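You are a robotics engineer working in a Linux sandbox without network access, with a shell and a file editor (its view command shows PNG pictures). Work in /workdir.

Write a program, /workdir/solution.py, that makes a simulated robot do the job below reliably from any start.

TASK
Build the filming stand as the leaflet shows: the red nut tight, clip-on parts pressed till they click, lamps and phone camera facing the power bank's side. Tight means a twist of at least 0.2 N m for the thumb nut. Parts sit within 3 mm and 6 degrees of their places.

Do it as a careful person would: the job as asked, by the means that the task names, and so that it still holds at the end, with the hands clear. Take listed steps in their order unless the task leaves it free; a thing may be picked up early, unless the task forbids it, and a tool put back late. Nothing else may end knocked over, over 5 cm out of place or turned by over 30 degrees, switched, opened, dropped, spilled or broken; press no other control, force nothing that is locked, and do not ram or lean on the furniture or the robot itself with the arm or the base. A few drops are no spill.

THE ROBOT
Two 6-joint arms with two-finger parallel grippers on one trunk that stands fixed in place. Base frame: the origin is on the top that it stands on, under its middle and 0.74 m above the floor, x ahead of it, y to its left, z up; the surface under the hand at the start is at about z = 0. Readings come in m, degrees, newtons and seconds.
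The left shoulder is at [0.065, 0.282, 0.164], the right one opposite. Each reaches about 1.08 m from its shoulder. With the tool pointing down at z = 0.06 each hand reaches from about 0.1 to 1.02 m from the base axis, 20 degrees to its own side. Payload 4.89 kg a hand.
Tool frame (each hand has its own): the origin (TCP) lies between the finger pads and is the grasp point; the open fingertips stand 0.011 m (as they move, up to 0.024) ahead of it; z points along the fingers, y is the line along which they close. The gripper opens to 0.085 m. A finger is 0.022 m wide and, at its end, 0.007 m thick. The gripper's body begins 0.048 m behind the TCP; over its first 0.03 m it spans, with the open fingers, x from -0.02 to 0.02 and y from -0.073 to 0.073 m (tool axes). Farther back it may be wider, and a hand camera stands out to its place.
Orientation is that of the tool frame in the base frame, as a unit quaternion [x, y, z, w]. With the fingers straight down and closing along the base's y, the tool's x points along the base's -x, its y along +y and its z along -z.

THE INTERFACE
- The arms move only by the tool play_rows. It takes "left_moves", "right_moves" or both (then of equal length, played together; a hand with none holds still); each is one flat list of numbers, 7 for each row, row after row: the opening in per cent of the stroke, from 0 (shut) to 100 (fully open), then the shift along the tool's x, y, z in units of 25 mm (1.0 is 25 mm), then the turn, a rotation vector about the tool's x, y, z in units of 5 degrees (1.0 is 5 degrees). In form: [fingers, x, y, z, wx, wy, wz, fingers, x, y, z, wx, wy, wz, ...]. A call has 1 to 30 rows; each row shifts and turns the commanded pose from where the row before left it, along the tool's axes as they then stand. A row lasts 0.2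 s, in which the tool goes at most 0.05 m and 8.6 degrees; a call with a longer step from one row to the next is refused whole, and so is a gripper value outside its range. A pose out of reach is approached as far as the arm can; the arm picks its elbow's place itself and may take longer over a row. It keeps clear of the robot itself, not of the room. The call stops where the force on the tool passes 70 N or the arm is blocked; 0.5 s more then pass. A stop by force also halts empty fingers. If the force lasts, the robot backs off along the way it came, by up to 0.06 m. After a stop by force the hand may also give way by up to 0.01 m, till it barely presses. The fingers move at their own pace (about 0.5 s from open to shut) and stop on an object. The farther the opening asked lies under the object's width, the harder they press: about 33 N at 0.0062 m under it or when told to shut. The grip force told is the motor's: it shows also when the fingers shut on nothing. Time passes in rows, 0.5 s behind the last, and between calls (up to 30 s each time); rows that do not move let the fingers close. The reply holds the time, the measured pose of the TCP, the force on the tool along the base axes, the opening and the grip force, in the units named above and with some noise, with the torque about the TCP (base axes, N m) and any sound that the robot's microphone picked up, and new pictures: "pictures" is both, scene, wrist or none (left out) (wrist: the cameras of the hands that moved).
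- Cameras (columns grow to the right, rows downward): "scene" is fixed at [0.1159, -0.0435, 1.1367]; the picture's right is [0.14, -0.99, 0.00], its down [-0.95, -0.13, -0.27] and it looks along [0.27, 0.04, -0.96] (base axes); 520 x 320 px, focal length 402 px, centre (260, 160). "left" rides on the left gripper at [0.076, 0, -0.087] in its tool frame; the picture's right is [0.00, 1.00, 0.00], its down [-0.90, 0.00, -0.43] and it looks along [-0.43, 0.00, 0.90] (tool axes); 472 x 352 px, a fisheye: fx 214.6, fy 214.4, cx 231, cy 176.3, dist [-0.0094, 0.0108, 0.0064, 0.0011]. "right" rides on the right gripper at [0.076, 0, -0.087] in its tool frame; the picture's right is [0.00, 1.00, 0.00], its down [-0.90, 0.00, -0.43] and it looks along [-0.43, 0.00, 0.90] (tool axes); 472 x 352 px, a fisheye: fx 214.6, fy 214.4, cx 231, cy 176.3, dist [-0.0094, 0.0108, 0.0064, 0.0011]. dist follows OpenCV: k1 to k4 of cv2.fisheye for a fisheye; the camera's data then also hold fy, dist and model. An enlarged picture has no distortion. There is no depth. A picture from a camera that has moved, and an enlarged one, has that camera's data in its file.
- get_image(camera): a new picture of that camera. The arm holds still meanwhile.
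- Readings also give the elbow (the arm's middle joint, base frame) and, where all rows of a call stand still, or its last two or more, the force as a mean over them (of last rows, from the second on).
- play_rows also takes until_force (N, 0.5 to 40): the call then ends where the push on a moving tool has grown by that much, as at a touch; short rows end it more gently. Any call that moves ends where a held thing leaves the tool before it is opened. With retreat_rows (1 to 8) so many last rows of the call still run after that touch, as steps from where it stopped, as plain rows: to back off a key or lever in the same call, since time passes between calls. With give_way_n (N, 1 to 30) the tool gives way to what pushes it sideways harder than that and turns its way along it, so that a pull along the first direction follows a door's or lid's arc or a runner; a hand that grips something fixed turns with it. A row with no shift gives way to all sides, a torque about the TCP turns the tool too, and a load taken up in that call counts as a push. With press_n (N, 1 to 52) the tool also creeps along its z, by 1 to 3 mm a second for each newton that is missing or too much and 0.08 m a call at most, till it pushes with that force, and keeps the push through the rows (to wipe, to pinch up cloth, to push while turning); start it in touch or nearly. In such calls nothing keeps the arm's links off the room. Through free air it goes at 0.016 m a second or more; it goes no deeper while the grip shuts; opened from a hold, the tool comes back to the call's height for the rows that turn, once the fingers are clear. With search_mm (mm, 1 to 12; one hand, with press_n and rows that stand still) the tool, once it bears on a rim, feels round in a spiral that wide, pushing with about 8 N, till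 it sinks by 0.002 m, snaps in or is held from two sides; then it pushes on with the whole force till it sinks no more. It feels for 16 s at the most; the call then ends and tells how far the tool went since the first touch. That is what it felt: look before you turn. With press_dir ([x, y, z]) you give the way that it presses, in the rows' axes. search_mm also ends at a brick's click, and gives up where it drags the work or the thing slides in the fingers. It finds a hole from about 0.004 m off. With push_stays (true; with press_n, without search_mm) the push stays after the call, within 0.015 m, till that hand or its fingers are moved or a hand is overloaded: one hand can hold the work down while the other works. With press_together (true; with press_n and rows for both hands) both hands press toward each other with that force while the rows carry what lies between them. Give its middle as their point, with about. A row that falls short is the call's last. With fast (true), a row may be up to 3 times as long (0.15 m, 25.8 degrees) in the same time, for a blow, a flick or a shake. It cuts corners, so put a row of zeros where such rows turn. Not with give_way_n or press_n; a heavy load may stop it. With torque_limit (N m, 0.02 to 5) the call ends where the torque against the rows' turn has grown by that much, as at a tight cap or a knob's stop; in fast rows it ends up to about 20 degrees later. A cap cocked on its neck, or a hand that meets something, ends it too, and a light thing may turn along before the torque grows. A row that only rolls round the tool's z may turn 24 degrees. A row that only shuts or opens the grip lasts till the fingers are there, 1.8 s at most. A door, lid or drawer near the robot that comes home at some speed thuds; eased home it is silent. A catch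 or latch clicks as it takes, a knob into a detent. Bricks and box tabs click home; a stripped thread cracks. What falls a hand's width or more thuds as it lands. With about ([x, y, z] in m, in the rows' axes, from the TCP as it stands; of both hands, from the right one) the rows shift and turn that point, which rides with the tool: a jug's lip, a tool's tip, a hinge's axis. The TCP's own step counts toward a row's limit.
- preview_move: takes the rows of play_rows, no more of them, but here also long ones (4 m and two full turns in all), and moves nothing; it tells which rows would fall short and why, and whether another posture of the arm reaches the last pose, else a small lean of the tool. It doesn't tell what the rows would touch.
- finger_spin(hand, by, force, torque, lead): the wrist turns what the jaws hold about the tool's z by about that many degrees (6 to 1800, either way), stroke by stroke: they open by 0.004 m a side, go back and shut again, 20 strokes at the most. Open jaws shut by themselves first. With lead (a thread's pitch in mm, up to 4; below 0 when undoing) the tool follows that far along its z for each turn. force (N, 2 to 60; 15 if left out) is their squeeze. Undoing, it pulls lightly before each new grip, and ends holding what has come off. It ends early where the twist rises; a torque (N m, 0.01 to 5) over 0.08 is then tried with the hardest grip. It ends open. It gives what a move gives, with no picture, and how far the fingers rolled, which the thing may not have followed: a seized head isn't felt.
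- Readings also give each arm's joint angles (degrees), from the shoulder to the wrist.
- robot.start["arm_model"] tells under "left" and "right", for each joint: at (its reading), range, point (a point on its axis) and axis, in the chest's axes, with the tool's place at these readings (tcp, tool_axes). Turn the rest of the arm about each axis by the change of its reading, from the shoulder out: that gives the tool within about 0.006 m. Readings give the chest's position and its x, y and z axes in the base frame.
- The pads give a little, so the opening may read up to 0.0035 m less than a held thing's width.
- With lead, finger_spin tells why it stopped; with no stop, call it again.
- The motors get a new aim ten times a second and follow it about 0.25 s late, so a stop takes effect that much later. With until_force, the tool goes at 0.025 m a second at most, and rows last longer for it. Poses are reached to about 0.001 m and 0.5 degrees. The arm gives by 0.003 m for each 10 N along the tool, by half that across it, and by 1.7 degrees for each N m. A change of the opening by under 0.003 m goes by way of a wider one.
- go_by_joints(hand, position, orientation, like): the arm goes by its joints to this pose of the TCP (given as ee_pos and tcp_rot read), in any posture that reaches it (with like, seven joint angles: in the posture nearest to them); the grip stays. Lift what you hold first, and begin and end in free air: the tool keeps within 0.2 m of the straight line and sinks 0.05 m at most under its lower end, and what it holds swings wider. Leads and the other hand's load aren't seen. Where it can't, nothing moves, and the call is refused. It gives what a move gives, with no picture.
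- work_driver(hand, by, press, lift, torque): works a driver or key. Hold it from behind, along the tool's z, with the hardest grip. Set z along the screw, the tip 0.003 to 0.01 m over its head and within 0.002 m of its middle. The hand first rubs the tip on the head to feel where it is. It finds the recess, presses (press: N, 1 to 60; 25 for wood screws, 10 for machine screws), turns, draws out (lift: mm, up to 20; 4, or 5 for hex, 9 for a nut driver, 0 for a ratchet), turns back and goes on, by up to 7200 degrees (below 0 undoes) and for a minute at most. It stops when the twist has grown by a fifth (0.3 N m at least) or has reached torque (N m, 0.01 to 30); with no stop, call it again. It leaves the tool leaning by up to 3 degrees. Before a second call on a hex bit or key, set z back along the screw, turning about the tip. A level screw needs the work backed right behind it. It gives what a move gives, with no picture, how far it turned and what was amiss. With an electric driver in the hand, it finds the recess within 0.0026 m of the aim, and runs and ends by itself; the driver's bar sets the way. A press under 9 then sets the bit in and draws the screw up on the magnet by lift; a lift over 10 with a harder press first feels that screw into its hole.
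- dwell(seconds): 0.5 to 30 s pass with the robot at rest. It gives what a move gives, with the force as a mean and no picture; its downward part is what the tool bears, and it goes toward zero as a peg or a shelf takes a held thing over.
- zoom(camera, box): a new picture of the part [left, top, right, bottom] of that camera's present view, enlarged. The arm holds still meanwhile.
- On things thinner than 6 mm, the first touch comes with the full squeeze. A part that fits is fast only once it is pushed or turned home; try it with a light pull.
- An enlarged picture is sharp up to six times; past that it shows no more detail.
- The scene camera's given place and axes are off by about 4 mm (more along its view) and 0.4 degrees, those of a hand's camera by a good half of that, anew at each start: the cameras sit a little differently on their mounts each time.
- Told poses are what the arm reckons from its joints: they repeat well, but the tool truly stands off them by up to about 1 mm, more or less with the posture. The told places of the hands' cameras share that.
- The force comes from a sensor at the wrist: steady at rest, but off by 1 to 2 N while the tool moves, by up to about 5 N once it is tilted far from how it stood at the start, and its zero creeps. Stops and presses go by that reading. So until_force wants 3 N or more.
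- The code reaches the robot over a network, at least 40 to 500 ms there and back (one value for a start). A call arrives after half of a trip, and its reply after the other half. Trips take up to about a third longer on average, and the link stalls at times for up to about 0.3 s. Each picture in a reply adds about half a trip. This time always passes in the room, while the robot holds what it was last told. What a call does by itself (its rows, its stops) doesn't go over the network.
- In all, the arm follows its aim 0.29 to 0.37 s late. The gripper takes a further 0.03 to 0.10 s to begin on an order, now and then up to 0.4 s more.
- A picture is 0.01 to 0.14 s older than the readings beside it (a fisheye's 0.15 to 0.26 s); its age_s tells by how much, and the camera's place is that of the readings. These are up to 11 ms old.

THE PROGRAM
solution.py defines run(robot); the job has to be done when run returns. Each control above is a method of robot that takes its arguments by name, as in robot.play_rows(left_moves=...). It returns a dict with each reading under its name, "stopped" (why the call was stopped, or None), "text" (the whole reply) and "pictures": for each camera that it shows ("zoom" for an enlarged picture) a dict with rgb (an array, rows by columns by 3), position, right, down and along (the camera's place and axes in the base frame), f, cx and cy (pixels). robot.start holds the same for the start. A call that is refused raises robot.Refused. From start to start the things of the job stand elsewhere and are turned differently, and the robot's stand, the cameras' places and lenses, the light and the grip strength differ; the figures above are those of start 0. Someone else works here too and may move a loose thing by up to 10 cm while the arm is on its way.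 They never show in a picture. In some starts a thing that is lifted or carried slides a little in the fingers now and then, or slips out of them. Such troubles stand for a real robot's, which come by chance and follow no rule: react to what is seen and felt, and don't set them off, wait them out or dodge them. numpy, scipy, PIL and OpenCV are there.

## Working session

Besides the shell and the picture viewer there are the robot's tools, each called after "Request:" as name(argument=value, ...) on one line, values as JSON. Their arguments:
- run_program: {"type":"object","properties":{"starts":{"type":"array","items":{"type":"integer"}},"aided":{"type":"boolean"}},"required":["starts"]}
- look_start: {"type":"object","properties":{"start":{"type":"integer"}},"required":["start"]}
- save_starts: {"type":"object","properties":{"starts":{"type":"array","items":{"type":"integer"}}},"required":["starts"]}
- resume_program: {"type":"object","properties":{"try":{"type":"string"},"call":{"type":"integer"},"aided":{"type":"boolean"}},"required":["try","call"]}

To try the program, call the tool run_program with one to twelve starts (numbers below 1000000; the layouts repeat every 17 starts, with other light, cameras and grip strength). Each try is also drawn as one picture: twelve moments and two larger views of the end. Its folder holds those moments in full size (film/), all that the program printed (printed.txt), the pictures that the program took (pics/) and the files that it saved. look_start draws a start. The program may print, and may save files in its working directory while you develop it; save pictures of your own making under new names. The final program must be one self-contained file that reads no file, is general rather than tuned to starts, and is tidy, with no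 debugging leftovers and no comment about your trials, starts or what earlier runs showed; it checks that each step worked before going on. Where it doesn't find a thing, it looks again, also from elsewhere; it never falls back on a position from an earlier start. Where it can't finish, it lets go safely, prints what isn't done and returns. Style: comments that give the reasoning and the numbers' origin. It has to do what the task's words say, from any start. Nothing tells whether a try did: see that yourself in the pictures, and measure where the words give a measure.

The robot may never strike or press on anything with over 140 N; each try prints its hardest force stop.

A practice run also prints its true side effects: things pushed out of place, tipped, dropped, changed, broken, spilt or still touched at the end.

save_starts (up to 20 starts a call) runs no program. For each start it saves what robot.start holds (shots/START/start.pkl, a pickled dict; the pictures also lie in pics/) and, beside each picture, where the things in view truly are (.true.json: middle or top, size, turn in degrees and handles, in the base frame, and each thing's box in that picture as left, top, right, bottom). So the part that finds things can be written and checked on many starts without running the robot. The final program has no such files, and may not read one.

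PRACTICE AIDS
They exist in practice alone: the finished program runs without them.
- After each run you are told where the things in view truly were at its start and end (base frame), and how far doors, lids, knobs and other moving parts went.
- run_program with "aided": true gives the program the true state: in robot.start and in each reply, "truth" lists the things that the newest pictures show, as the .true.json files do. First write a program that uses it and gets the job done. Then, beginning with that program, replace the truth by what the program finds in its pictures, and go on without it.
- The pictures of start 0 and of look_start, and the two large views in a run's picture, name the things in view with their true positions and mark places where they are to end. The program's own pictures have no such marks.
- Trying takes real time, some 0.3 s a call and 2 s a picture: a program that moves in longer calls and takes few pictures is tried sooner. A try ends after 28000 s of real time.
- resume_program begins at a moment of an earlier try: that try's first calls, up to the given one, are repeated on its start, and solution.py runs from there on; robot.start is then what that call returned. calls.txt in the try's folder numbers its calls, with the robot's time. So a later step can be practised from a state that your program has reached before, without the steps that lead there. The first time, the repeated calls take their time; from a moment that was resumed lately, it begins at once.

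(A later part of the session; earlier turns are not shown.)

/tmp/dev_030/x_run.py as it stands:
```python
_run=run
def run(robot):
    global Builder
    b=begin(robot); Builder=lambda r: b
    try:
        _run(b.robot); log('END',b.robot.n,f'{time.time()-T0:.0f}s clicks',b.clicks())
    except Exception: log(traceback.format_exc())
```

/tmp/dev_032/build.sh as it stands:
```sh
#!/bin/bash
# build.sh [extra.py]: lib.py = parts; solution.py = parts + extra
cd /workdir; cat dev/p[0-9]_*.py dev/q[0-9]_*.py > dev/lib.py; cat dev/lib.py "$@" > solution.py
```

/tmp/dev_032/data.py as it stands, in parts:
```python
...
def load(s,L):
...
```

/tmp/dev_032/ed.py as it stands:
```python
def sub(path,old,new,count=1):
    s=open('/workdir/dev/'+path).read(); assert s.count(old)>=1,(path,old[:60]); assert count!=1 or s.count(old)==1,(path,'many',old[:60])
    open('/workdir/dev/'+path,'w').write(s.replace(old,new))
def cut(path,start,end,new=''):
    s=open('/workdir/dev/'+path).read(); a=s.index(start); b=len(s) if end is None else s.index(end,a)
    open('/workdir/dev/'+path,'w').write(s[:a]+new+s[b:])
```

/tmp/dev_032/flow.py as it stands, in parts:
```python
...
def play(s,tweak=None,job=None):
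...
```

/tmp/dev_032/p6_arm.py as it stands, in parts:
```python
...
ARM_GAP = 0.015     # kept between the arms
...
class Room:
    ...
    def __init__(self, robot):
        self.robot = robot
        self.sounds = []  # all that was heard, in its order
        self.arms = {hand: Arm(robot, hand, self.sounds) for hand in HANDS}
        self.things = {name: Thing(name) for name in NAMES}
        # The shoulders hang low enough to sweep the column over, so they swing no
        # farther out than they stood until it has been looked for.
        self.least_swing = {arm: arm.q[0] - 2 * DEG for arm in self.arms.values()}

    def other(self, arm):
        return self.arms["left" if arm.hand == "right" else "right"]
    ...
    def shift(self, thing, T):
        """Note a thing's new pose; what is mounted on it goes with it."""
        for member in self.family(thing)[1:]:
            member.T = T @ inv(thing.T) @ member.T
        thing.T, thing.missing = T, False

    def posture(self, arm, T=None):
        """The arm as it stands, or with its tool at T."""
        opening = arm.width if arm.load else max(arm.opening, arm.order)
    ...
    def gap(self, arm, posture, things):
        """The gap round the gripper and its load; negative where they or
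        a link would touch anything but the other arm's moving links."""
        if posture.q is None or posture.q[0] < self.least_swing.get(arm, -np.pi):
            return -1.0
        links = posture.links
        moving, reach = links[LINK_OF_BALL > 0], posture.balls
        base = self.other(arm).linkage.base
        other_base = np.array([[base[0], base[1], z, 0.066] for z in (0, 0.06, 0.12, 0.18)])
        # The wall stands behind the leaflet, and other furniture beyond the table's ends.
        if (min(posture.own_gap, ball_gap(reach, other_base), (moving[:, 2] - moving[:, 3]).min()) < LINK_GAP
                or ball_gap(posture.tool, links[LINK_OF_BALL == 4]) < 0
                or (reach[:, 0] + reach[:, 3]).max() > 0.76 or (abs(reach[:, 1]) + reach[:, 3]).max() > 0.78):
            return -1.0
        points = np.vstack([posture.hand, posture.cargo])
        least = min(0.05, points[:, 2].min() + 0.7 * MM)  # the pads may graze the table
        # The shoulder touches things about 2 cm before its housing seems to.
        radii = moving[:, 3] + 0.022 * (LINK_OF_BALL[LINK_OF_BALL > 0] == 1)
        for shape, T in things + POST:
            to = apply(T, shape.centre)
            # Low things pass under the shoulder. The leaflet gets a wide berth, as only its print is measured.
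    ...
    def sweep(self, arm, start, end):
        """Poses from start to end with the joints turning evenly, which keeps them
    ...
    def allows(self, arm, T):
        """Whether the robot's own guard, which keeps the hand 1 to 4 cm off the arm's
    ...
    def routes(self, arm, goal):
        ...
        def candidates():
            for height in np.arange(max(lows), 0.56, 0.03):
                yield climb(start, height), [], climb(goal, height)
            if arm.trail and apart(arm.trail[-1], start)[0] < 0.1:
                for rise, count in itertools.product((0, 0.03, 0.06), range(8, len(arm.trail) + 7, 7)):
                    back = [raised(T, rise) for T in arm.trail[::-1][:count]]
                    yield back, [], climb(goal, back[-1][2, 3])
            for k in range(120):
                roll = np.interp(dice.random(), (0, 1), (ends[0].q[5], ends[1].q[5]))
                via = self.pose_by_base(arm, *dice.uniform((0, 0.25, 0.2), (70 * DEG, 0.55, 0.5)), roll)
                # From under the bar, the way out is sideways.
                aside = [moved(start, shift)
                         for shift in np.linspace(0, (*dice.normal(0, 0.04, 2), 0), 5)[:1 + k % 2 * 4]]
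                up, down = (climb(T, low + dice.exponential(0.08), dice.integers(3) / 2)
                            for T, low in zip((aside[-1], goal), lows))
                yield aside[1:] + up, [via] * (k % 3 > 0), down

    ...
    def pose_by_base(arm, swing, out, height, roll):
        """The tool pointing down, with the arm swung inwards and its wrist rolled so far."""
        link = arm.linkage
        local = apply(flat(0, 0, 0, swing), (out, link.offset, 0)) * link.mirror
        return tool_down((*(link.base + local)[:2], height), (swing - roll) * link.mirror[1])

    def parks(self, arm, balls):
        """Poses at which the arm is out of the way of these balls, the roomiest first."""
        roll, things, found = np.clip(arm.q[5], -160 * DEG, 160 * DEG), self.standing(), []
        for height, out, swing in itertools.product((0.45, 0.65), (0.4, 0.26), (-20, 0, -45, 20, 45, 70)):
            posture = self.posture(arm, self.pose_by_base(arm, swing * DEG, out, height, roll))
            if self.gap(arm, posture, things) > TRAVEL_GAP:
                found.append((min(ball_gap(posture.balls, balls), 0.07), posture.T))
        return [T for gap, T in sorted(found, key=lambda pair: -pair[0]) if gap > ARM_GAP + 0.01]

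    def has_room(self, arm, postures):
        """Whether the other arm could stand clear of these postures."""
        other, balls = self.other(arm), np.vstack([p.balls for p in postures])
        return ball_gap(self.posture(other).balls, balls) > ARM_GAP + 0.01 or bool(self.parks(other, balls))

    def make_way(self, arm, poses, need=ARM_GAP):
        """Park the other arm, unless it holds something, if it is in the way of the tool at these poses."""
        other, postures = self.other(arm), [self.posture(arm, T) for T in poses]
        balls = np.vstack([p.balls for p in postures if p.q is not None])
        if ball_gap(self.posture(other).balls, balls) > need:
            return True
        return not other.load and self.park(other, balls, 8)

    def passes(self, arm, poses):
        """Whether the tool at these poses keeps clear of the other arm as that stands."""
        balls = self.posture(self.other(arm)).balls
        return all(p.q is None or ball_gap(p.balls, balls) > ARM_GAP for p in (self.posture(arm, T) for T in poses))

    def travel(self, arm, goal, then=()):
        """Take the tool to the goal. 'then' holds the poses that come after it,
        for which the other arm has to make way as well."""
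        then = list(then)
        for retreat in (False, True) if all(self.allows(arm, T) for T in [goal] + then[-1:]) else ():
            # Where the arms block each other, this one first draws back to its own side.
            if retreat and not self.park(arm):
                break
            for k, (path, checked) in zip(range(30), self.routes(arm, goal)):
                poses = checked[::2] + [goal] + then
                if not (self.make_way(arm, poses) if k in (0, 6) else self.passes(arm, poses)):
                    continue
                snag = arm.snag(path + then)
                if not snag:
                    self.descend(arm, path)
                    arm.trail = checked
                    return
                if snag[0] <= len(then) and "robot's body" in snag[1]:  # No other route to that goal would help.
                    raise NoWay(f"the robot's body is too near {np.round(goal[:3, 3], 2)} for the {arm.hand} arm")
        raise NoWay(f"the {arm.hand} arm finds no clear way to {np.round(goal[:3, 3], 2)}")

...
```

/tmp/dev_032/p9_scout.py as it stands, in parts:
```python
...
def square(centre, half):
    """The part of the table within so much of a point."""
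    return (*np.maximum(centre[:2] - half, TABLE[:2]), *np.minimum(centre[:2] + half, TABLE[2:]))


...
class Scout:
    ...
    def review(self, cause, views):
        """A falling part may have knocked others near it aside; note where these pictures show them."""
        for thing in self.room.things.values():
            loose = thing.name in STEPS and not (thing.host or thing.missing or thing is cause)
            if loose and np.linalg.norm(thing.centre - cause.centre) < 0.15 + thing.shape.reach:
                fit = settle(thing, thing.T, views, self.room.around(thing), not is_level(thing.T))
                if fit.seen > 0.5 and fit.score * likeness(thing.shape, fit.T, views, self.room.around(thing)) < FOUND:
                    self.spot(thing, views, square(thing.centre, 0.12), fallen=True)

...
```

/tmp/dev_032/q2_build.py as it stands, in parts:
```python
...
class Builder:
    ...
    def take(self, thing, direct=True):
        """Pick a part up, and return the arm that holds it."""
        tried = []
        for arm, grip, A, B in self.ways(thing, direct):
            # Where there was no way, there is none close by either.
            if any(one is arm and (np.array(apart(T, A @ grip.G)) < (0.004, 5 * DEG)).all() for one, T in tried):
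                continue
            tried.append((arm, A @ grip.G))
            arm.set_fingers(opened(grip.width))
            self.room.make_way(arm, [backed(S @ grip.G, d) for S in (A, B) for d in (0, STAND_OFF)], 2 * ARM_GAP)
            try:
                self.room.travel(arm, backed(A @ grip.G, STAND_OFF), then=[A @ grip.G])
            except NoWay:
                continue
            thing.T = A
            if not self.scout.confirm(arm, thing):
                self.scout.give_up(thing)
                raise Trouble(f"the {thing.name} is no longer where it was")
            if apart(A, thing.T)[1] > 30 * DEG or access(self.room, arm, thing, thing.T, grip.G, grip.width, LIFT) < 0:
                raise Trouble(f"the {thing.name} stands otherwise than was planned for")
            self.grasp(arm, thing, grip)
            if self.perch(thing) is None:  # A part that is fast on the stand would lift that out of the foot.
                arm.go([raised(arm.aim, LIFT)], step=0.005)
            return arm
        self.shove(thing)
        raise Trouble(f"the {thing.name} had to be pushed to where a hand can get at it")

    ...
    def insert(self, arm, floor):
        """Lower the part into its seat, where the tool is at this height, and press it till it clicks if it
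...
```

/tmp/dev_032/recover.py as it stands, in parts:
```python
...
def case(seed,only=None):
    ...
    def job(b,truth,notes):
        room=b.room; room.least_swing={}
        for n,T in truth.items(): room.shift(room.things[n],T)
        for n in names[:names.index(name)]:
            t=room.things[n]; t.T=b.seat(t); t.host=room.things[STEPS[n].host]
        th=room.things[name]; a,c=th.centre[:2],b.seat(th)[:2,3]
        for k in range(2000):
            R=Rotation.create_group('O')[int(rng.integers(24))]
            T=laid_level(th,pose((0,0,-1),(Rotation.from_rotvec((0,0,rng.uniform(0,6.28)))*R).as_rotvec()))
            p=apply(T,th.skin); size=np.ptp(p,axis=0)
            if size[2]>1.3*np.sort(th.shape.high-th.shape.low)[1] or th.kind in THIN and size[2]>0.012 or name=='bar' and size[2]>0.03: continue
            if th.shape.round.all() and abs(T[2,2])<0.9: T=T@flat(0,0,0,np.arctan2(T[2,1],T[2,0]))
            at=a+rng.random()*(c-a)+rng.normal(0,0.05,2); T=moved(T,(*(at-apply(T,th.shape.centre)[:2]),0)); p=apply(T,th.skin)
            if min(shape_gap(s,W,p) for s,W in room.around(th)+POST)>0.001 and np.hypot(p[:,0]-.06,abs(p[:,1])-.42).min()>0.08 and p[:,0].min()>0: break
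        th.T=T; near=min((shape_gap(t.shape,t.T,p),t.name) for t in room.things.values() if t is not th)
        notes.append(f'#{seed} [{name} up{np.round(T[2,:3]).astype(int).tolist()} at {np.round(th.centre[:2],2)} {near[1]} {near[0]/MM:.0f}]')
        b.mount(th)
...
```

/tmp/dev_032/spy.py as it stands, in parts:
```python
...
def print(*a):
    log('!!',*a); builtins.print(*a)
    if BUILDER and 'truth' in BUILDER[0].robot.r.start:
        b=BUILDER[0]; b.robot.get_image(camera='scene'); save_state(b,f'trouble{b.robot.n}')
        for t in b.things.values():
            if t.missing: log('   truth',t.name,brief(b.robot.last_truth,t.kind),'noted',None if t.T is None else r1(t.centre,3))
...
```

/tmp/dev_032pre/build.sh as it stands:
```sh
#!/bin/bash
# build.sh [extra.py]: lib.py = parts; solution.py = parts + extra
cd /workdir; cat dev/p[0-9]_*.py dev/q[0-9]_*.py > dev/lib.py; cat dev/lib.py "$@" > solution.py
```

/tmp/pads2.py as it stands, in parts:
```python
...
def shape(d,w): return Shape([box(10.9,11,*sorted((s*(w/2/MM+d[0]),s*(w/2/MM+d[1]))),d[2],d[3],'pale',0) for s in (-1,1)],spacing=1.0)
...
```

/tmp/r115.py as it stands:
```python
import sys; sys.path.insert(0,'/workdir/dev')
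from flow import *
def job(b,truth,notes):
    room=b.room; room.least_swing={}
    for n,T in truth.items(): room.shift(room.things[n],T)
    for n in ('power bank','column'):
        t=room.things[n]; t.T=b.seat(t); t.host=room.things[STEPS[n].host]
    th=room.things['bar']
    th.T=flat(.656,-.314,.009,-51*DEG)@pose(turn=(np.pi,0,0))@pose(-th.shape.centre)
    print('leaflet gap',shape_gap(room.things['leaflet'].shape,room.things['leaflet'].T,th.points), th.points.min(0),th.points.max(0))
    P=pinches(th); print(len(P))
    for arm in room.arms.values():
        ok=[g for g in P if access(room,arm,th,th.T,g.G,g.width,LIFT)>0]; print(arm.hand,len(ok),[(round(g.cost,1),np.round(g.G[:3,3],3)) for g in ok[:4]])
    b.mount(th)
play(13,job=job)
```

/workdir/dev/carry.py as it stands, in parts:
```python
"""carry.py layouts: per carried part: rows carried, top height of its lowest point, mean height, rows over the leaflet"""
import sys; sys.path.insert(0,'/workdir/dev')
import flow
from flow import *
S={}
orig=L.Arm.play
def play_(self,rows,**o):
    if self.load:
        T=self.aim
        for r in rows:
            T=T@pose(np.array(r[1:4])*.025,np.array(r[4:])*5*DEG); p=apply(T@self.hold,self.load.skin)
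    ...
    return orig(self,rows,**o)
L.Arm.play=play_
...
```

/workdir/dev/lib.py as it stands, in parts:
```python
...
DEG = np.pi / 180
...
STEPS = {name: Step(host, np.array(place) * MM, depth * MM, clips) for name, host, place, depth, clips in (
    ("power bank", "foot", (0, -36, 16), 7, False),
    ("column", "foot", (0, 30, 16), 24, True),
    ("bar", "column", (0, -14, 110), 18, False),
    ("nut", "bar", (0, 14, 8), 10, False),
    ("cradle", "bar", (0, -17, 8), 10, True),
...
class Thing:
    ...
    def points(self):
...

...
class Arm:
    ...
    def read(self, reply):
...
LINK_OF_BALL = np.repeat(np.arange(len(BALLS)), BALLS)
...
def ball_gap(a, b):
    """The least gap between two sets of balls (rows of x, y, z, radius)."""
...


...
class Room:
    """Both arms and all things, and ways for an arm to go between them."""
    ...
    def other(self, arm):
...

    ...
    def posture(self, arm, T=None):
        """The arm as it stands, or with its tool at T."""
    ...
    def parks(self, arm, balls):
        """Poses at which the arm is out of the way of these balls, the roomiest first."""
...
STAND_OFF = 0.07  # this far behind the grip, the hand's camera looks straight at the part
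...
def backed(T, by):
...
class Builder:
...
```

```bash
cd /workdir; cat > /tmp/e4.py <<'E'
import sys; sys.path.insert(0,'/workdir/dev')
from ed import sub,cut
sub('q2_build.py','''            self.room.make_way(arm, [backed(S @ grip.G, d) for S in (A, B) for d in (0, STAND_OFF)], 2 * ARM_GAP)
''','''            # The other arm gets out of the way now, if possible of the whole course, so that no detour is made with the load.
            ends = [backed(S @ grip.G, d) for d in (0, STAND_OFF) for S in (A, B)]
            if not self.room.make_way(arm, ends + (self.room.sweep(arm, *ends[2:]) or []), 2 * ARM_GAP):
                self.room.make_way(arm, ends, 2 * ARM_GAP)
''')
sub('q2_build.py','''            # The other arm gets out of the way now, if possible of the whole course, so that no detour is made with the load.
''','''            # The other arm makes way now, if possible for the whole course, which spares the load a detour.
''')
sub('p6_arm.py','''        for height, out, swing in itertools.product((0.45, 0.65), (0.4, 0.26), (-20, 0, -45, 20, 45, 70)):
''','''        heights = (0.25, 0.45, 0.65) if arm.load else (0.45, 0.65)
        for height, out, swing in itertools.product(heights, (0.4, 0.26), (-20, 0, -45, 20, 45, 70)):
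''')
sub('p6_arm.py','''                via = self.pose_by_base(arm, *dice.uniform((0, 0.25, 0.2), (70 * DEG, 0.55, 0.5)), roll)
''','''                scope = min(0.2 + k / 60, 1) if arm.load else 1  # With a load, the low ones come first here too.
                via = self.pose_by_base(arm, *dice.uniform((0, 0.25, 0.2), (70 * DEG, 0.55, 0.2 + 0.3 * scope)), roll)
''')
sub('p6_arm.py','''dice.exponential(0.08), dice''','''dice.exponential(0.08 * scope), dice''')
sub('p6_arm.py','''        self.least_swing = {arm: arm.q[0] - 2 * DEG for arm in self.arms.values()}
''','''        self.least_swing = {arm: arm.q[0] - 2 * DEG for arm in self.arms.values()}
        self.back = 0.76  # There is room up to this x; the wall stands some 6 cm farther on, behind the leaflet.
''')
sub('p6_arm.py','''        thing.T, thing.missing = T, False
''','''        thing.T, thing.missing = T, False
        if thing.name in STEPS:  # Where a part has come to lie, there is room as well.
            self.back = np.clip(thing.points[:, 0].max() + 0.01, self.back, 0.8)
''')
sub('p6_arm.py','''        # The wall stands behind the leaflet, and other furniture beyond the table's ends.
''','''        # Other furniture stands beyond the table's ends.
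''')
sub('p6_arm.py','''(reach[:, 0] + reach[:, 3]).max() > 0.76 or''','''(reach[:, 0] + reach[:, 3]).max() > self.back or''')
sub('p9_scout.py','''            loose = thing.name in STEPS and not (thing.host or thing.missing or thing is cause)
            if loose and np.linalg.norm(thing.centre - cause.centre) < 0.15 + thing.shape.reach:
''','''            loose = not (thing.host or thing.missing or thing is cause or thing.name == "foot")
            if loose and np.linalg.norm(thing.centre - cause.centre) < 0.12 + cause.shape.reach + thing.shape.reach:
''')
sub('p9_scout.py','''square(thing.centre, 0.12), fallen=True)''','''square(thing.centre, 0.15), fallen=thing.name in STEPS)''')
E
python3 /tmp/e4.py; dev/build.sh; export OMP_NUM_THREADS=1 OPENBLAS_NUM_THREADS=1; (timeout 280 python3 dev/carry.py 0 1 2 3 4 5 6 7 8 >/tmp/a.txt; timeout 200 python3 /tmp/r115.py >>/tmp/a.txt) & (timeout 280 python3 dev/carry.py 9 10 11 12 13 14 15 16 >/tmp/b.txt); wait; cat /tmp/a.txt /tmp/b.txt | head -c 5000
```

```text
0 powe:73/15 colu:39/7 bar:57/17 nut:37/17 crad:41/17 micr:67/21 left:68/17 righ:85/24 wind:48/23 blue:53/23 oran:65/24 phon:45/19
1 powe:57/6 colu:46/7 bar:55/17 nut:47/17 crad:54/18 micr:42/17 left:69/17 righ:56/18 wind:45/23 blue:60/23 oran:82/24 phon:83/24
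2 powe:69/15 colu:46/6 bar:55/18 nut:35/17 crad:62/17 micr:74/21 left:41/17 righ:75/17 wind:48/23 blue:69/23 oran:55/24 phon:63/19
3 powe:53/6 colu:50/6 bar:55/17 nut:56/17 crad:57/17 micr:72/21 left:50/17 righ:61/17 wind:62/23 blue:75/23 oran:63/24 phon:62/19
4 powe:36/5 colu:53/6 bar:53/17 nut:46/17 crad:60/17 micr:34/17 left:80/21 righ:55/18 wind:43/23 blue:55/23 oran:92/27 phon:79/24
5 powe:41/6 colu:43/7 nut:77/17 bar:53/17 crad:56/18 micr:41/17 left:65/17 righ:46/17 wind:49/23 blue:46/23 oran:85/27 phon:75/24
6 powe:37/5 colu:56/7 bar:54/18 nut:55/18 crad:55/17 micr:60/21 left:88/24 righ:77/17 wind:46/23 blue:63/23 oran:75/23 phon:84/24
7 powe:40/5 colu:63/9* bar:59/18 nut:48/17 crad:42/17 micr:62/20 left:58/17 righ:75/24 wind:56/24 blue:62/23 oran:67/24 phon:51/19
8 powe:43/6 colu:38/6 bar:37/17 nut:65/17 crad:59/18 micr:43/17 left:89/21 righ:55/18 wind:53/23 blue:57/23 oran:69/23 phon:80/24
leaflet gap -0.001201398975800236 [ 5.39841854e-01 -4.48192865e-01 -5.00000000e-04] [ 0.77215815 -0.17980713  0.0185    ]
294
left 0 []
right 0 []
13 5s calls 0 *** no hand can get at the bar
9 powe:54/6* colu:52/6 bar:58/18 nut:42/17 crad:61/17 micr:64/21 left:48/17 righ:85/24 wind:44/23 blue:47/23 oran:66/24 phon:45/19
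10 powe:95/15 colu:30/6 bar:44/17 nut:53/17 crad:48/17 micr:47/17 left:72/21 righ:53/18 wind:60/23 blue:65/23 oran:62/23 phon:93/27
11 powe:64/6 colu:29/7 bar:59/17 nut:43/17 crad:37/17 micr:53/17 left:67/21 righ:50/17 wind:57/23 blue:58/23 oran:52/23 phon:84/27
12 powe:48/9 colu:42/7 nut:76/17 bar:47/17 crad:49/18 micr:69/21 left:69/17 righ:84/24 wind:46/23 blue:54/23 oran:68/24 phon:46/19
13 powe:69/12 colu:67/12 bar:113/23* nut:50/17 crad:54/17 micr:68/17 left:60/17 righ:50/17 wind:60/23 blue:48/23 oran:44/23 phon:48/19
14 powe:51/6 colu:34/6 bar:37/17 nut:43/17 crad:47/17 micr:53/17 left:74/21 righ:49/18 wind:67/23 blue:44/23 oran:80/24 phon:77/24
15 powe:48/6 colu:39/7 bar:73/17* nut:49/17 crad:59/17 micr:77/21 left:68/17 righ:89/24 wind:77/23 blue:72/23 oran:57/24 phon:64/19
16 powe:42/6 colu:44/6 bar:73/17 nut:63/17 crad:52/18 micr:73/21 left:51/17 righ:87/26 wind:69/23 blue:68/23 oran:53/24 phon:66/19
```

```bash
cd /workdir; sed -i 's/th.T=flat(.656,-.314,.009,-51\*DEG)@pose(turn=(np.pi,0,0))@pose(-th.shape.centre)/room.shift(th,flat(.656,-.314,.009,-51*DEG)@pose(turn=(np.pi,0,0))@pose(-th.shape.centre)); lf=room.things["leaflet"]; lf.T=moved(lf.T,(0.02,0.01,0))/' /tmp/r115.py; sed -i 's/th.T=T; near=/room.shift(th,T); near=/' dev/recover.py; cat > /tmp/r13.py <<'E'
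import sys; sys.path.insert(0,'/workdir/dev')
import flow
from flow import *
on=[0]
ot=L.Builder.take
def take(self,th,*a,**k):
    on[0]=th.name=='bar'; return ot(self,th,*a,**k)
L.Builder.take=take
op=L.Room.park
def park(self,arm,avoid=np.zeros((0,4)),most=100):
    if on[0]:
        b=np.vstack([self.posture(self.other(arm)).balls,avoid])
        print('park',arm.hand,np.round(arm.q/DEG),len(avoid),[(np.round(T[:3,3],2).tolist(),round(ball_gap(self.posture(arm,T).balls,b),3)) for T in self.parks(arm,b)][:5])
    r=op(self,arm,avoid,most)
    if on[0]: print('  ->',r,np.round(arm.T[:3,3],2))
    return r
L.Room.park=park
b=play(13); print(b.room.least_swing)
E
export OMP_NUM_THREADS=1 OPENBLAS_NUM_THREADS=1; timeout 280 python3 /tmp/r13.py | head -c 5000; timeout 200 python3 /tmp/r115.py | head -c 2000
```

```text
park left [ 45. -39. 135.  97.  90.  31.] 5060 [([0.25, 0.04, 0.65], np.float64(0.097)), ([0.07, -0.0, 0.65], np.float64(0.124)), ([0.15, 0.14, 0.65], np.float64(0.103)), ([0.02, 0.13, 0.65], np.float64(0.124)), ([0.44, 0.61, 0.65], np.float64(0.06))]
  -> True [0.25 0.04 0.65]
park left [45.  8. 31. 39. 90. 31.] 6960 []
  -> False [0.25 0.04 0.65]
park left [45.  8. 31. 39. 90. 31.] 9570 []
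  -> False [0.25 0.04 0.65]
park right [ 21.  22. 108. 130.  90. 116.] 0 [([0.48, -0.43, 0.25], np.float64(0.262)), ([0.46, -0.29, 0.25], np.float64(0.291)), ([0.44, -0.61, 0.25], np.float64(0.228)), ([0.39, -0.16, 0.25], np.float64(0.199)), ([0.25, -0.04, 0.25], np.float64(0.08))]
  -> True [ 0.48 -0.43  0.25]
park left [45.  8. 31. 39. 90. 31.] 7830 []
  -> False [0.25 0.04 0.65]
park left [45.  8. 31. 39. 90. 31.] 7830 []
  -> False [0.25 0.04 0.65]
13 12s calls 337 power :l44 column:l36 bar:r56 nut:l27 cradle:r20 microp:r16 left l:r54 right :r54 windsh:r32 blue f:r3 orange:r3 phone:l8
{}
leaflet gap 0.0012452552636404157 [ 5.39841854e-01 -4.48192865e-01 -5.00000000e-04] [ 0.77215815 -0.17980713  0.0185    ]
294
left 15 [(np.float64(1.2), array([ 0.007,  0.   , -0.007])), (np.float64(1.2), array([ 0.007,  0.   , -0.007])), (np.float64(1.4), array([ 0.006,  0.   , -0.012])), (np.float64(1.4), array([ 0.006,  0.   , -0.012]))]
right 80 [(np.float64(0.9), array([ 0.003,  0.   , -0.005])), (np.float64(0.9), array([ 0.003,  0.   , -0.005])), (np.float64(1.0), array([ 0.001,  0.   , -0.005])), (np.float64(1.0), array([ 0.001,  0.   , -0.005]))]
13 9s calls 47 bar:r56/165? DOWN bar:l56/30
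```

```bash
cd /workdir; cat > /tmp/r13b.py <<'E'
import sys; sys.path.insert(0,'/workdir/dev')
import flow
from flow import *
orig=L.Room.routes
def routes(self,arm,goal):
    for k,(p,c) in enumerate(orig(self,arm,goal)):
        if arm.load and arm.load.name=='bar':
            B=self.posture(self.other(arm)); G=[(ball_gap(P.balls,B.balls),LINK_OF_BALL[min((cdist(P.balls[:,:3],B.links[:,:3])-B.links[:,3]).min(0).argmin(),52)],i) for i,P in enumerate(self.posture(arm,T) for T in c)]
            g=min(G); print('route',k,len(p),max(T[2,3] for T in p).round(2),round(g[0],3),'link',g[1],g[2],len(c),end=' | ')
        yield p,c
L.Room.routes=routes
play(13)
E
export OMP_NUM_THREADS=1 OPENBLAS_NUM_THREADS=1; timeout 280 python3 /tmp/r13b.py | head -c 5000
```

```text
route 0 25 0.19 0.01 link 1 22 25 | route 1 26 0.19 0.01 link 1 23 26 | route 2 27 0.2 0.01 link 1 26 27 | route 3 28 0.23 0.01 link 1 28 29 | route 4 29 0.26 0.01 link 1 30 31 | route 5 31 0.29 0.01 link 1 34 35 | route 6 32 0.32 0.01 link 1 36 37 | route 7 33 0.35 -0.011 link 2 27 39 | route 8 34 0.38 -0.038 link 7 24 41 | route 9 35 0.41 -0.044 link 4 29 43 | route 10 37 0.44 -0.043 link 3 32 47 | route 11 38 0.47 -0.045 link 7 28 49 | route 12 39 0.5 -0.047 link 7 29 51 | route 13 40 0.53 -0.067 link 7 34 53 | route 14 30 0.23 0.01 link 1 30 31 | route 15 36 0.38 -0.044 link 7 26 43 | route 16 39 0.44 -0.043 link 7 30 48 | route 17 30 0.26 0.01 link 1 31 32 | route 18 36 0.41 -0.045 link 7 26 44 | route 19 39 0.47 -0.046 link 7 33 50 | route 20 30 0.29 0.01 link 1 32 33 | route 21 36 0.44 -0.043 link 7 29 45 | route 22 39 0.5 -0.046 link 7 29 51 | route 23 30 0.22 0.01 link 1 27 30 | route 24 32 0.21 0.01 link 1 29 32 | route 25 38 0.22 0.01 link 1 35 38 | route 26 32 0.23 0.01 link 1 29 32 | route 27 36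 0.27 0.01 link 1 33 36 | route 28 31 0.27 0.01 link 1 28 31 | route 29 32 0.35 -0.009 link 7 16 32 | route 0 17 0.25 0.191 link 7 0 17 | route 0 29 0.25 0.01 link 1 26 29 | route 1 29 0.25 0.01 link 1 26 29 | route 2 29 0.25 0.01 link 1 26 29 | route 3 29 0.25 0.01 link 1 26 29 | route 4 29 0.25 0.01 link 1 26 29 | route 5 29 0.25 0.01 link 1 28 29 | route 6 29 0.25 0.01 link 1 29 30 | route 7 29 0.26 0.01 link 1 30 31 | route 8 30 0.29 0.01 link 1 33 34 | route 9 31 0.32 0.01 link 1 35 36 | route 10 33 0.35 -0.014 link 7 24 39 | route 11 34 0.38 -0.043 link 7 25 41 | route 12 35 0.41 -0.046 link 7 26 43 | route 13 36 0.44 -0.043 link 7 26 46 | route 14 37 0.47 -0.048 link 7 29 48 | route 15 39 0.5 -0.047 link 7 34 51 | route 16 40 0.53 -0.066 link 7 31 53 | route 17 29 0.25 0.01 link 1 26 29 | route 18 44 0.25 0.01 link 1 41 44 | route 19 33 0.25 0.01 link 1 30 33 | route 20 36 0.25 0.01 link 1 33 36 | route 21 36 0.25 0.01 link 1 33 36 | route 22 35 0.25 0.01 link 1 32 35 | route 23 29 0.25 0.01 link 1 26 29 | route 24 35 0.25 0.01 link 1 32 35 | route 25 33 0.27 0.01 link 1 30 33 | route 26 35 0.25 0.01 link 1 32 35 | route 27 31 0.25 0.01 link 1 28 31 | route 28 37 0.27 0.01 link 1 34 37 | route 29 29 0.25 0.01 link 1 26 29 | route 0 27 0.25 0.102 link 0 25 27 | 13 14s calls 337 power :l44 column:l36 bar:r56 nut:l27 cradle:r20 microp:r16 left l:r54 right :r54 windsh:r32 blue f:r3 orange:r3 phone:l8
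```

```bash
cd /workdir; cat > /tmp/e5.py <<'E'
import sys; sys.path.insert(0,'/workdir/dev')
from ed import sub,cut
sub('p6_arm.py','''        then = list(then)
        for retreat in (False, True) if all(self.allows(arm, T) for T in [goal] + then[-1:]) else ():
''','''        then = list(then)
        there = [posture for posture in (self.posture(arm, T) for T in [goal] + then) if posture.q is not None]
        free = self.passes(arm, [goal] + then) or self.has_room(arm, there)
        for retreat in (False, True) if free and all(self.allows(arm, T) for T in [goal] + then[-1:]) else ():
''')
E
python3 /tmp/e5.py; dev/build.sh; export OMP_NUM_THREADS=1 OPENBLAS_NUM_THREADS=1; (timeout 550 python3 dev/carry.py 13 $(seq 100 124) >/tmp/a.txt) & (timeout 550 python3 dev/carry.py $(seq 125 150) >/tmp/b.txt); wait; cat /tmp/a.txt /tmp/b.txt | python3 -c "
import sys,re
for l in sys.stdin:
    w=l.split()
    if not w: continue
    if ':' not in w[1] or '!!' in l or '***' in l: print(l[:400]); continue
    bad=[x for x in w[1:] if int(x.split('/')[1].rstrip('*'))>27 or int(x.split(':')[1].split('/')[0])>100]
    print(w[0],*bad,end=' | ')
" | head -c 5000
```

```text
13 | 100 powe:134/12 | 101 | 102 righ:107/24 | 103 | 104 | 105 | 106 | 107 righ:102/25 phon:102/27 | 108 | 109 crad:165/18 | 110 | 111 | 112 | 113 | 114 wind:93/40 | 115 | 116 righ:131/18 | 117 crad:132/18 | 118 powe:101/15 | 119 | 120 | 121 | 122 | 123 righ:104/24 | 124 | 125 | 126 | 127 | 128 | 129 | 130 | 131 | 132 nut:106/17 | 133 nut:154/17 | 134 phon:104/27 | 135 | 136 | 137 | 138 righ:108/18 | 139 righ:108/24 | 140 | 141 phon:108/27 | 142 blue:97/35 | 143 | 144 | 145 powe:129/12* | 146 | 147 | 148 | 149 | 150 | 
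```

```bash
cd /workdir; python3 - <<'E'
p='dev/recover.py'; s=open(p).read()
s=s.replace("rng.normal(0,0.05,2)","rng.normal(0,float(os.environ.get('SIG',0.05)),2)").replace("and p[:,0].min()>0:","and p[:,0].min()>0 and p[:,0].max()<0.8 and p[:,0].mean()<0.72 and abs(p[:,1].mean())<0.58:")
open(p,'w').write(s)
E
export OMP_NUM_THREADS=1 OPENBLAS_NUM_THREADS=1 SIG=0.15; (timeout 560 python3 dev/recover.py 1000 1100 >/tmp/a.txt) & (timeout 560 python3 dev/recover.py 1100 1200 >/tmp/b.txt); wait; cat /tmp/a.txt /tmp/b.txt | wc -l; cat /tmp/a.txt /tmp/b.txt | grep '\*\*\*\|Trace\|!!' | cut -c1-330 | head -c 9000
```

```text
172
1 36s calls 68 #1004 [windshield up[1, 0, 0] at [ 0.19 -0.12] foot 6] !!Trying again: the windshield had to be pushed to where a hand can get at it. windsh:l42/90? DOWN windsh:r32
7 18s calls 60 #1078 [orange filter up[0, -1, 0] at [0.31 0.19] block 15] !!Trying again: the orange filter had to be pushed to where a hand can get at it. orange:r46/90? orange:l3
13 10s calls 58 #1084 [cradle up[0, 1, 0] at [0.09 0.29] foot 14] !!Trying again: the cradle had to be pushed to where a hand can get at it. cradle:r31/90? DOWN cradle:l72
3 16s calls 0 #1108 [cradle up[0, -1, 0] at [0.09 0.01] foot 40] *** no hand can get at the cradle
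8 16s calls 61 #1113 [blue filter up[0, -1, 0] at [0.25 0.06] foot 3] !!Trying again: the blue filter had to be pushed to where a hand can get at it. blue f:l46/90? blue f:r3
10 10s calls 0 #1132 [cradle up[0, -1, 0] at [0.1  0.04] foot 7] *** no hand can get at the cradle
11 0s calls 0 #1150 [orange filter up[0, -1, 0] at [0.68 0.04] leaflet 15] *** no hand can get at the orange filter
5 2s calls 0 #1161 [blue filter up[0, -1, 0] at [0.69 0.29] leaflet 47] *** no hand can get at the blue filter
```

```bash
cd /workdir; cat dev/x_run.py | head -c 3500; echo; for d in runs/028_* runs/030_* runs/031_*; do echo -n "$d "; grep -h "VERDICT" $d/printed.txt $d/log.txt 2>/dev/null | head -1 | cut -c1-330; done | head -c 9000
```

```text
_run=run
def verdict(b):
    seen={}
    for cam in ('scene','left','right'):
        for t in things_of(b.robot.get_image(camera=cam).get('truth') or []): seen[t['name'],tuple(t['centre'])]=t
    ts=list(seen.values()); foot=[t for t in ts if t['name']=='cast foot']
    if not foot: return
    F=flat(*foot[0]['centre'][:2],0,foot[0]['yaw']*DEG); bad=[]
    for name in STEPS:
        P=np.zeros(3); n=name
        while n!='foot': P=P+STEPS[n].place; n=STEPS[n].host
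        th=b.things[name]; c=apply(F,P+th.shape.centre); cand=[t for t in ts if TRUE.get(t['name'])==th.kind]
        if not cand: bad.append(name+' unseen'); continue
        t=min(cand,key=lambda t:np.linalg.norm(c-t['centre'])); d=np.linalg.norm(c-t['centre'])/MM
        sym=360/TURNS.get(th.kind,1); a=0 if th.shape.round.all() else (t['yaw']-foot[0]['yaw']+sym/2)%sym-sym/2
        if d>3.5 or abs(a)>3 or t.get('tilt',0)>2: bad.append(f"{name} {d:.1f}mm yaw {a:.0f} tilt {t.get('tilt')}")
    builtins.print('VERDICT',bad or 'ok'); log('VERDICT',bad or 'ok')
def run(robot):
    global Builder
    b=begin(robot); Builder=lambda r: b
    try:
        _run(b.robot); log('END',b.robot.n,f'{time.time()-T0:.0f}s clicks',b.clicks()); verdict(b)
    except Exception: log(traceback.format_exc())

runs/028_start85 runs/028_start86 runs/028_start87 runs/028_start88 runs/028_start89 runs/028_start90 runs/028_start92 runs/030_start100 runs/030_start101 runs/030_start93 runs/030_start94 runs/030_start95 runs/030_start96 runs/030_start97 runs/030_start98 runs/031_start102 VERDICT ok
runs/031_start103 VERDICT ['blue filter 199.1mm yaw 5 tilt 90']
runs/031_start104 VERDICT ok
runs/031_start105 VERDICT ok
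runs/031_start106 runs/031_start107 VERDICT ['orange filter 2.1mm yaw -1 tilt 180']
runs/031_start108 VERDICT ok
runs/031_start109 VERDICT ok
```

```bash
cd /workdir; sed -n 20,130p dev/spy.py | cut -c1-260 | head -c 11000; grep -n -i "bar\b" runs/031_start104/log.txt | head -20 | cut -c1-220
```

```text
            r=f(**k); s.n+=1; s.note(r)
            o={a:(r1(b,2) if isinstance(b,(list,tuple,np.ndarray,float)) else b) for a,b in k.items() if not a.endswith('moves')}
            new={k for k in set(r)-s.keys if not any(w in k for w in ('times','row','fall short','joints allow','mean','heard','taken'))}; s.keys|=new
            if new: log('   new keys',{a:str(r[a])[:80] for a in new if a!='truth'})
            heard=[str(r['heard'])] if r.get('heard') else []
            if name=='preview_move':
                h='left' if 'left_moves' in k else 'right'; short=r.get(h+' hand would fall short'); rec(kind='preview',n=s.n,hand=h,rows=k[h+'_moves'],short=short,arms={q:dict(T=a.aim,q=a.q,w=a.opening) for q,a in BUILDER[0].room.arms.items()})
                if short: log(f'   #{s.n} preview {h[0]}',str(short).split('(')[-1][:70])
            if name in('play_rows','dwell'):
                h='left' if 'left_moves' in k else 'right'
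                rec(kind='move',n=s.n,hand=h,opts=o,t=r['t'],pos=r[h+'_ee_pos'],rot=r[h+'_tcp_rot'],F=r.get(h+'_mean force',r[h+'_wrist_force']),M=r[h+'_torque'],w=r[h+'_opening'],stopped=r['stopped'],heard=r.get('heard'),rows=k.get(h+'_moves'))
                if r['stopped'] or heard or 'search_mm' in k or VERBOSE[0]:
                    log(f"   #{s.n} t{r['t']:.0f} {h[0]} {o or ''} p{r1(np.array(r[h+'_ee_pos'])/MM)} F{r1(r.get(h+'_mean force',r[h+'_wrist_force']))} M{r1(r[h+'_torque'],2)} w{r[h+'_opening']/MM:.1f}",(r['stopped'] or '').replace('the force on the tool chang
                if 'search_mm' in k: log('      ',[l[:300] for l in r['text'].split('\n') if not l.startswith(('left','right','truth','chest','t:'))][:6])
            elif heard: log(f'   #{s.n} {name} heard',heard)
            return r
        return call
def diff(A,B,axes=None):
    """B relative to A: shift mm, turn deg, in the axes"""
    R=(A if axes is None else axes)[:3,:3]
    return f"{r1(R.T@(B[:3,3]-A[:3,3])/MM)} {r1(R.T@A[:3,:3]@turn_of(inv(A)@B)/DEG)}"
def scene_state(room): return dict(T={n:t.T for n,t in room.things.items()},missing={n:t.missing for n,t in room.things.items()},host={n:t.host and t.host.name for n,t in room.things.items()})
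_take=Eyes.take
def take(self,camera,window):
    v=_take(self,camera,window); v.n=self.robot.n
    rec(kind='view',n=v.n,T=v.T,f=v.f,centre=v.centre,camera=camera,truth=self.robot.last_truth,arms={h:{q:w for q,w in a.reply.items() if q.startswith(h)} for h,a in self.room.arms.items()})
    return v
Eyes.take=take
_fit=Scout.fit; _count=itertools.count()
_lih=Scout.look_in_hand; _look=Scout.look
def look(self,*a): self.last_views=_look(self,*a); return self.last_views
Scout.look=look
def look_in_hand(self,arm):
    global Fit
    before=arm.load.T; self.last_views=None; F=Fit; fits=[]
    def Fit(*a,**k): fits.append(F(*a,**k)); return fits[-1]
    try: ok=_lih(self,arm)
    finally: Fit=F
    if self.last_views:
        k=next(_count); thing=arm.load; f=next((f for f in fits if f.T is thing.T),None) or max(fits,key=lambda f:f.score+f.support)
        log(f"  look{k} {thing.name} held: {ok} {diff(before,thing.T,arm.T)} score {f.score:.2f} sup {f.support:.2f} seen {f.seen:.2f} fit {fits.index(f)}/{len(fits)}")
        rec(kind='fit',k=k,views=[v.n for v in self.last_views],mounts=dict(self.eyes.mounts),name=thing.name,whole=False,before=before,after=thing.T,spans={},axes=arm.T,**scene_state(self.room))
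    return ok
Scout.look_in_hand=look_in_hand
def fit(self,thing,views,start=None,**spans):
    before=thing.T; fit=_fit(self,thing,views,start,**spans); k=next(_count); axes=None; searched=3
    log(f"  look{k} {thing.name}{' held' if axes is not None else '+' if thing.shape is not self.room.things[thing.name].shape else ''}: {diff(before,fit.T,axes)} score {fit.score:.2f} sup {fit.support:.2f} seen {fit.seen:.2f} f{views[-1].f:.0f}")
    rec(kind='fit',k=k,views=[v.n for v in views],mounts=dict(self.eyes.mounts),name=thing.name,whole=thing is not self.room.things[thing.name],before=before,after=fit.T,spans=spans,axes=axes,searched=searched,**scene_state(self.room))
    return fit
Scout.fit=fit
TRUE={'cast foot':'foot','power bank':'power bank','cross bar':'bar','purple phone':'phone','blue filter':'blue filter','orange filter':'orange filter','square column':'column','thumb nut':'nut','phone cradle':'cradle','video lamp':'lamp','microphone':'microph
def brief(ts,kind): return [(t['centre'],t['yaw'],'tilt',t.get('tilt'),t['foot_top_z']) for t in ts if TRUE.get(t['name'])==kind]
_spot=Scout.spot
def spot(self,thing,views,area,fallen=False):
    state=scene_state(self.room); merit=[]
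    global locate; _locate=locate
    def l2(*a,**k): r=_locate(*a,**k); merit.append(r[:2]); return r
    locate=l2
    try: ok=_spot(self,thing,views,area,fallen)
    finally: locate=_locate
    rec(kind='spot',views=[v.n for v in views],mounts=dict(self.eyes.mounts),name=thing.name,area=area,fallen=fallen,ok=ok,after=thing.T,**state)
    msg=f"  spot {thing.name} {r1(merit,2)} {len(views)}v {ok} {r1(thing.centre,3) if ok else ''} yaw {yaw_of(thing.T)/DEG if ok else 0:.0f} lean {lean_of(thing.T)/DEG if ok else 0:.0f}"
    truth=self.room.robot.r.start.get('truth')
    if len(views)>10 and truth and 'true_poses' in globals():
        tr=true_poses(things_of(truth)); W=[tr[n] for n in tr if n==thing.name or (thing.kind=='lamp' and 'lamp' in n)]
        if W:
            if thing.kind=='lamp' and not ok:
                W=[max(W,key=lambda W:min([1]+[np.linalg.norm(W[:3,3]-t.T[:3,3]) for t in self.room.things.values() if t.kind=='lamp' and not t.missing]))]
            W=min(W,key=lambda W:np.linalg.norm(W[:3,3]-thing.T[:3,3])) if ok else W[0]
            sym=360/{'bar rest':2}.get(thing.kind,TURNS.get(thing.kind,1))
            d=np.linalg.norm(apply(W,thing.shape.centre)-thing.centre)/MM if ok else 999
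            a=0 if not ok or thing.shape.round.all() else ((yaw_of(thing.T)-yaw_of(W))/DEG+sym/2)%sym-sym/2
            if d>4 and thing.kind!='leaflet' or abs(a)>4 or d>15:
                log(msg,f'*** WRONG {d:.0f} mm {a:.0f} deg')
                if globals().get('SUBST') and thing.kind not in('bar',): self.room.shift(thing,W); ok=True
            return ok
    log(msg,'truth',brief(self.room.robot.last_truth,thing.kind)); return ok
Scout.spot=spot
def traced(cls,name,before=None,after=None):
    f=getattr(cls,name)
    def g(self,*a,**k):
        if before: before(self,*a,**k)
        r=f(self,*a,**k)
        if after: after(self,r,*a,**k)
        return r
    setattr(cls,name,g)
traced(Builder,'grasp',after=lambda b,r,arm,th,grip: log(f'  picked {th.name} {arm.hand} tilt {np.arccos(np.clip(-grip.G[2,2],-1,1))/DEG:.0f}/{np.arccos(np.clip(-arm.T[2,2],-1,1))/DEG:.0f} {"firm" if grip.firm else "pinch"} #{b.robot.n} w{arm.width/MM:.1f} F{r
traced(Builder,'put_down',after=lambda b,r,*a: log('  put down',r,b.robot.n))
traced(Builder,'hand_over',before=lambda b,*a: log('  hand over...',b.robot.n),after=lambda b,r,*a: log('  handed',r,b.robot.n))
traced(Builder,'shove',before=lambda b,*a: log('  shove',b.robot.n))
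traced(Builder,'press',before=lambda b,th,*a: log('  press',th.name,b.robot.n))
traced(Builder,'screw_down',after=lambda b,r,*a: log(f'  twist {r:.2f}',b.robot.n))
traced(Builder,'mount',before=lambda b,th: (log('==',th.name,'call',b.robot.n,f'{time.time()-T0:.0f}s clicks',b.clicks()),save_state(b,th.name.replace(' ',''))))
_insert=Builder.insert
def insert(self,arm,floor):
    home=raised(arm.T,floor-arm.T[2,3]); left=-1
    try: left=_insert(self,arm,floor); return left
    finally: log(f'  inserted: left {left/MM:.1f} off {diff(home,arm.T,np.eye(4))}')
traced(Builder,'unload',before=lambda b,*a: log('  unload',b.robot.n))
Builder.insert=insert
BUILDER=[]
import builtins
def print(*a):
    log('!!',*a); builtins.print(*a)
    if BUILDER and 'truth' in BUILDER[0].robot.r.start:
        b=BUILDER[0]; b.robot.get_image(camera='scene'); save_state(b,f'trouble{b.robot.n}')
        for t in b.things.values():
            if t.missing: log('   truth',t.name,brief(b.robot.last_truth,t.kind),'noted',None if t.T is None else r1(t.centre,3))
def save_state(b,name):
    room=b.room
    pickle.dump(dict(scene_state(room),mounts=b.scout.eyes.mounts,call=b.robot.n,sounds=room.sounds,twist=b.twist,
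19:== bar call 143 537s clicks 1
20:  look10 bar: [0.5, -1.4, 0.2] [0.6, 0.2, -0.0] score 0.91 sup 0.89 seen 0.83 f1232
21:  picked bar right tilt 0/3 firm #158 w56.0 F[-0.4, 0.7, 1.4]
22:  look11 bar held: True [-0.3, -0.1, -0.3] [-0.0, -0.2, 0.0] score 0.87 sup 0.87 seen 0.42 fit 1/10
26:  look14 bar: [0.0, -0.3, 0.3] [0.5, -0.0, -0.0] score 0.90 sup 0.88 seen 0.75 f1232
27:  look15 bar: [-0.0, 0.0, 0.0] [0.0, 0.0, 0.0] score 0.90 sup 0.81 seen 0.75 f1232
32:  look18 bar: [-0.5, 0.5, 0.8] [1.1, 0.3, -0.0] score 0.83 sup 0.68 seen 0.63 f989
40:  look19 bar+: [-0.4, -1.3, -0.1] [-0.4, -0.0, -0.6] score 0.94 sup 0.85 seen 0.14 f1390
61:  look26 bar+: [0.8, 0.5, -0.6] [-0.4, 0.1, 0.2] score 0.81 sup 0.72 seen 0.60 f1134
64:  look27 bar+: [-0.2, 0.1, 0.4] [-0.9, 0.0, -0.0] score 0.86 sup 0.78 seen 0.38 f1000
72:  look31 bar+: [1.2, 0.3, -0.3] [-0.2, -0.2, -0.2] score 0.73 sup 0.70 seen 0.62 f963
75:  look32 bar+: [0.2, -0.2, 0.1] [0.2, -0.3, -0.1] score 0.75 sup 0.69 seen 0.38 f1297
81:  look36 bar+: [-1.7, 0.6, -0.3] [0.6, 0.3, 0.1] score 0.78 sup 0.75 seen 0.55 f1184
84:  look37 bar+: [0.0, 0.4, -0.2] [-0.3, -0.1, 0.2] score 0.89 sup 0.86 seen 0.18 f1190
90:  look41 bar+: [0.1, -0.8, 0.6] [-0.1, -0.1, -0.2] score 0.75 sup 0.72 seen 0.57 f1183
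93:  look42 bar+: [0.1, 0.6, -0.2] [0.0, 0.2, -0.2] score 0.91 sup 0.89 seen 0.16 f1176
107:  look47 bar+: [-0.3, -0.3, 0.4] [0.0, 0.1, 0.2] score 0.74 sup 0.71 seen 0.65 f1368
111:  look49 bar+: [0.1, 0.1, -0.1] [0.2, 0.0, 0.1] score 0.83 sup 0.82 seen 0.23 f1400
116:  look52 bar+: [0.7, -1.0, -0.2] [-0.4, -0.4, 0.1] score 0.81 sup 0.76 seen 0.43 f1290
119:  look54 bar+: [0.1, -0.5, -0.1] [0.2, 0.1, -0.2] score 0.85 sup 0.83 seen 0.27 f1232
```

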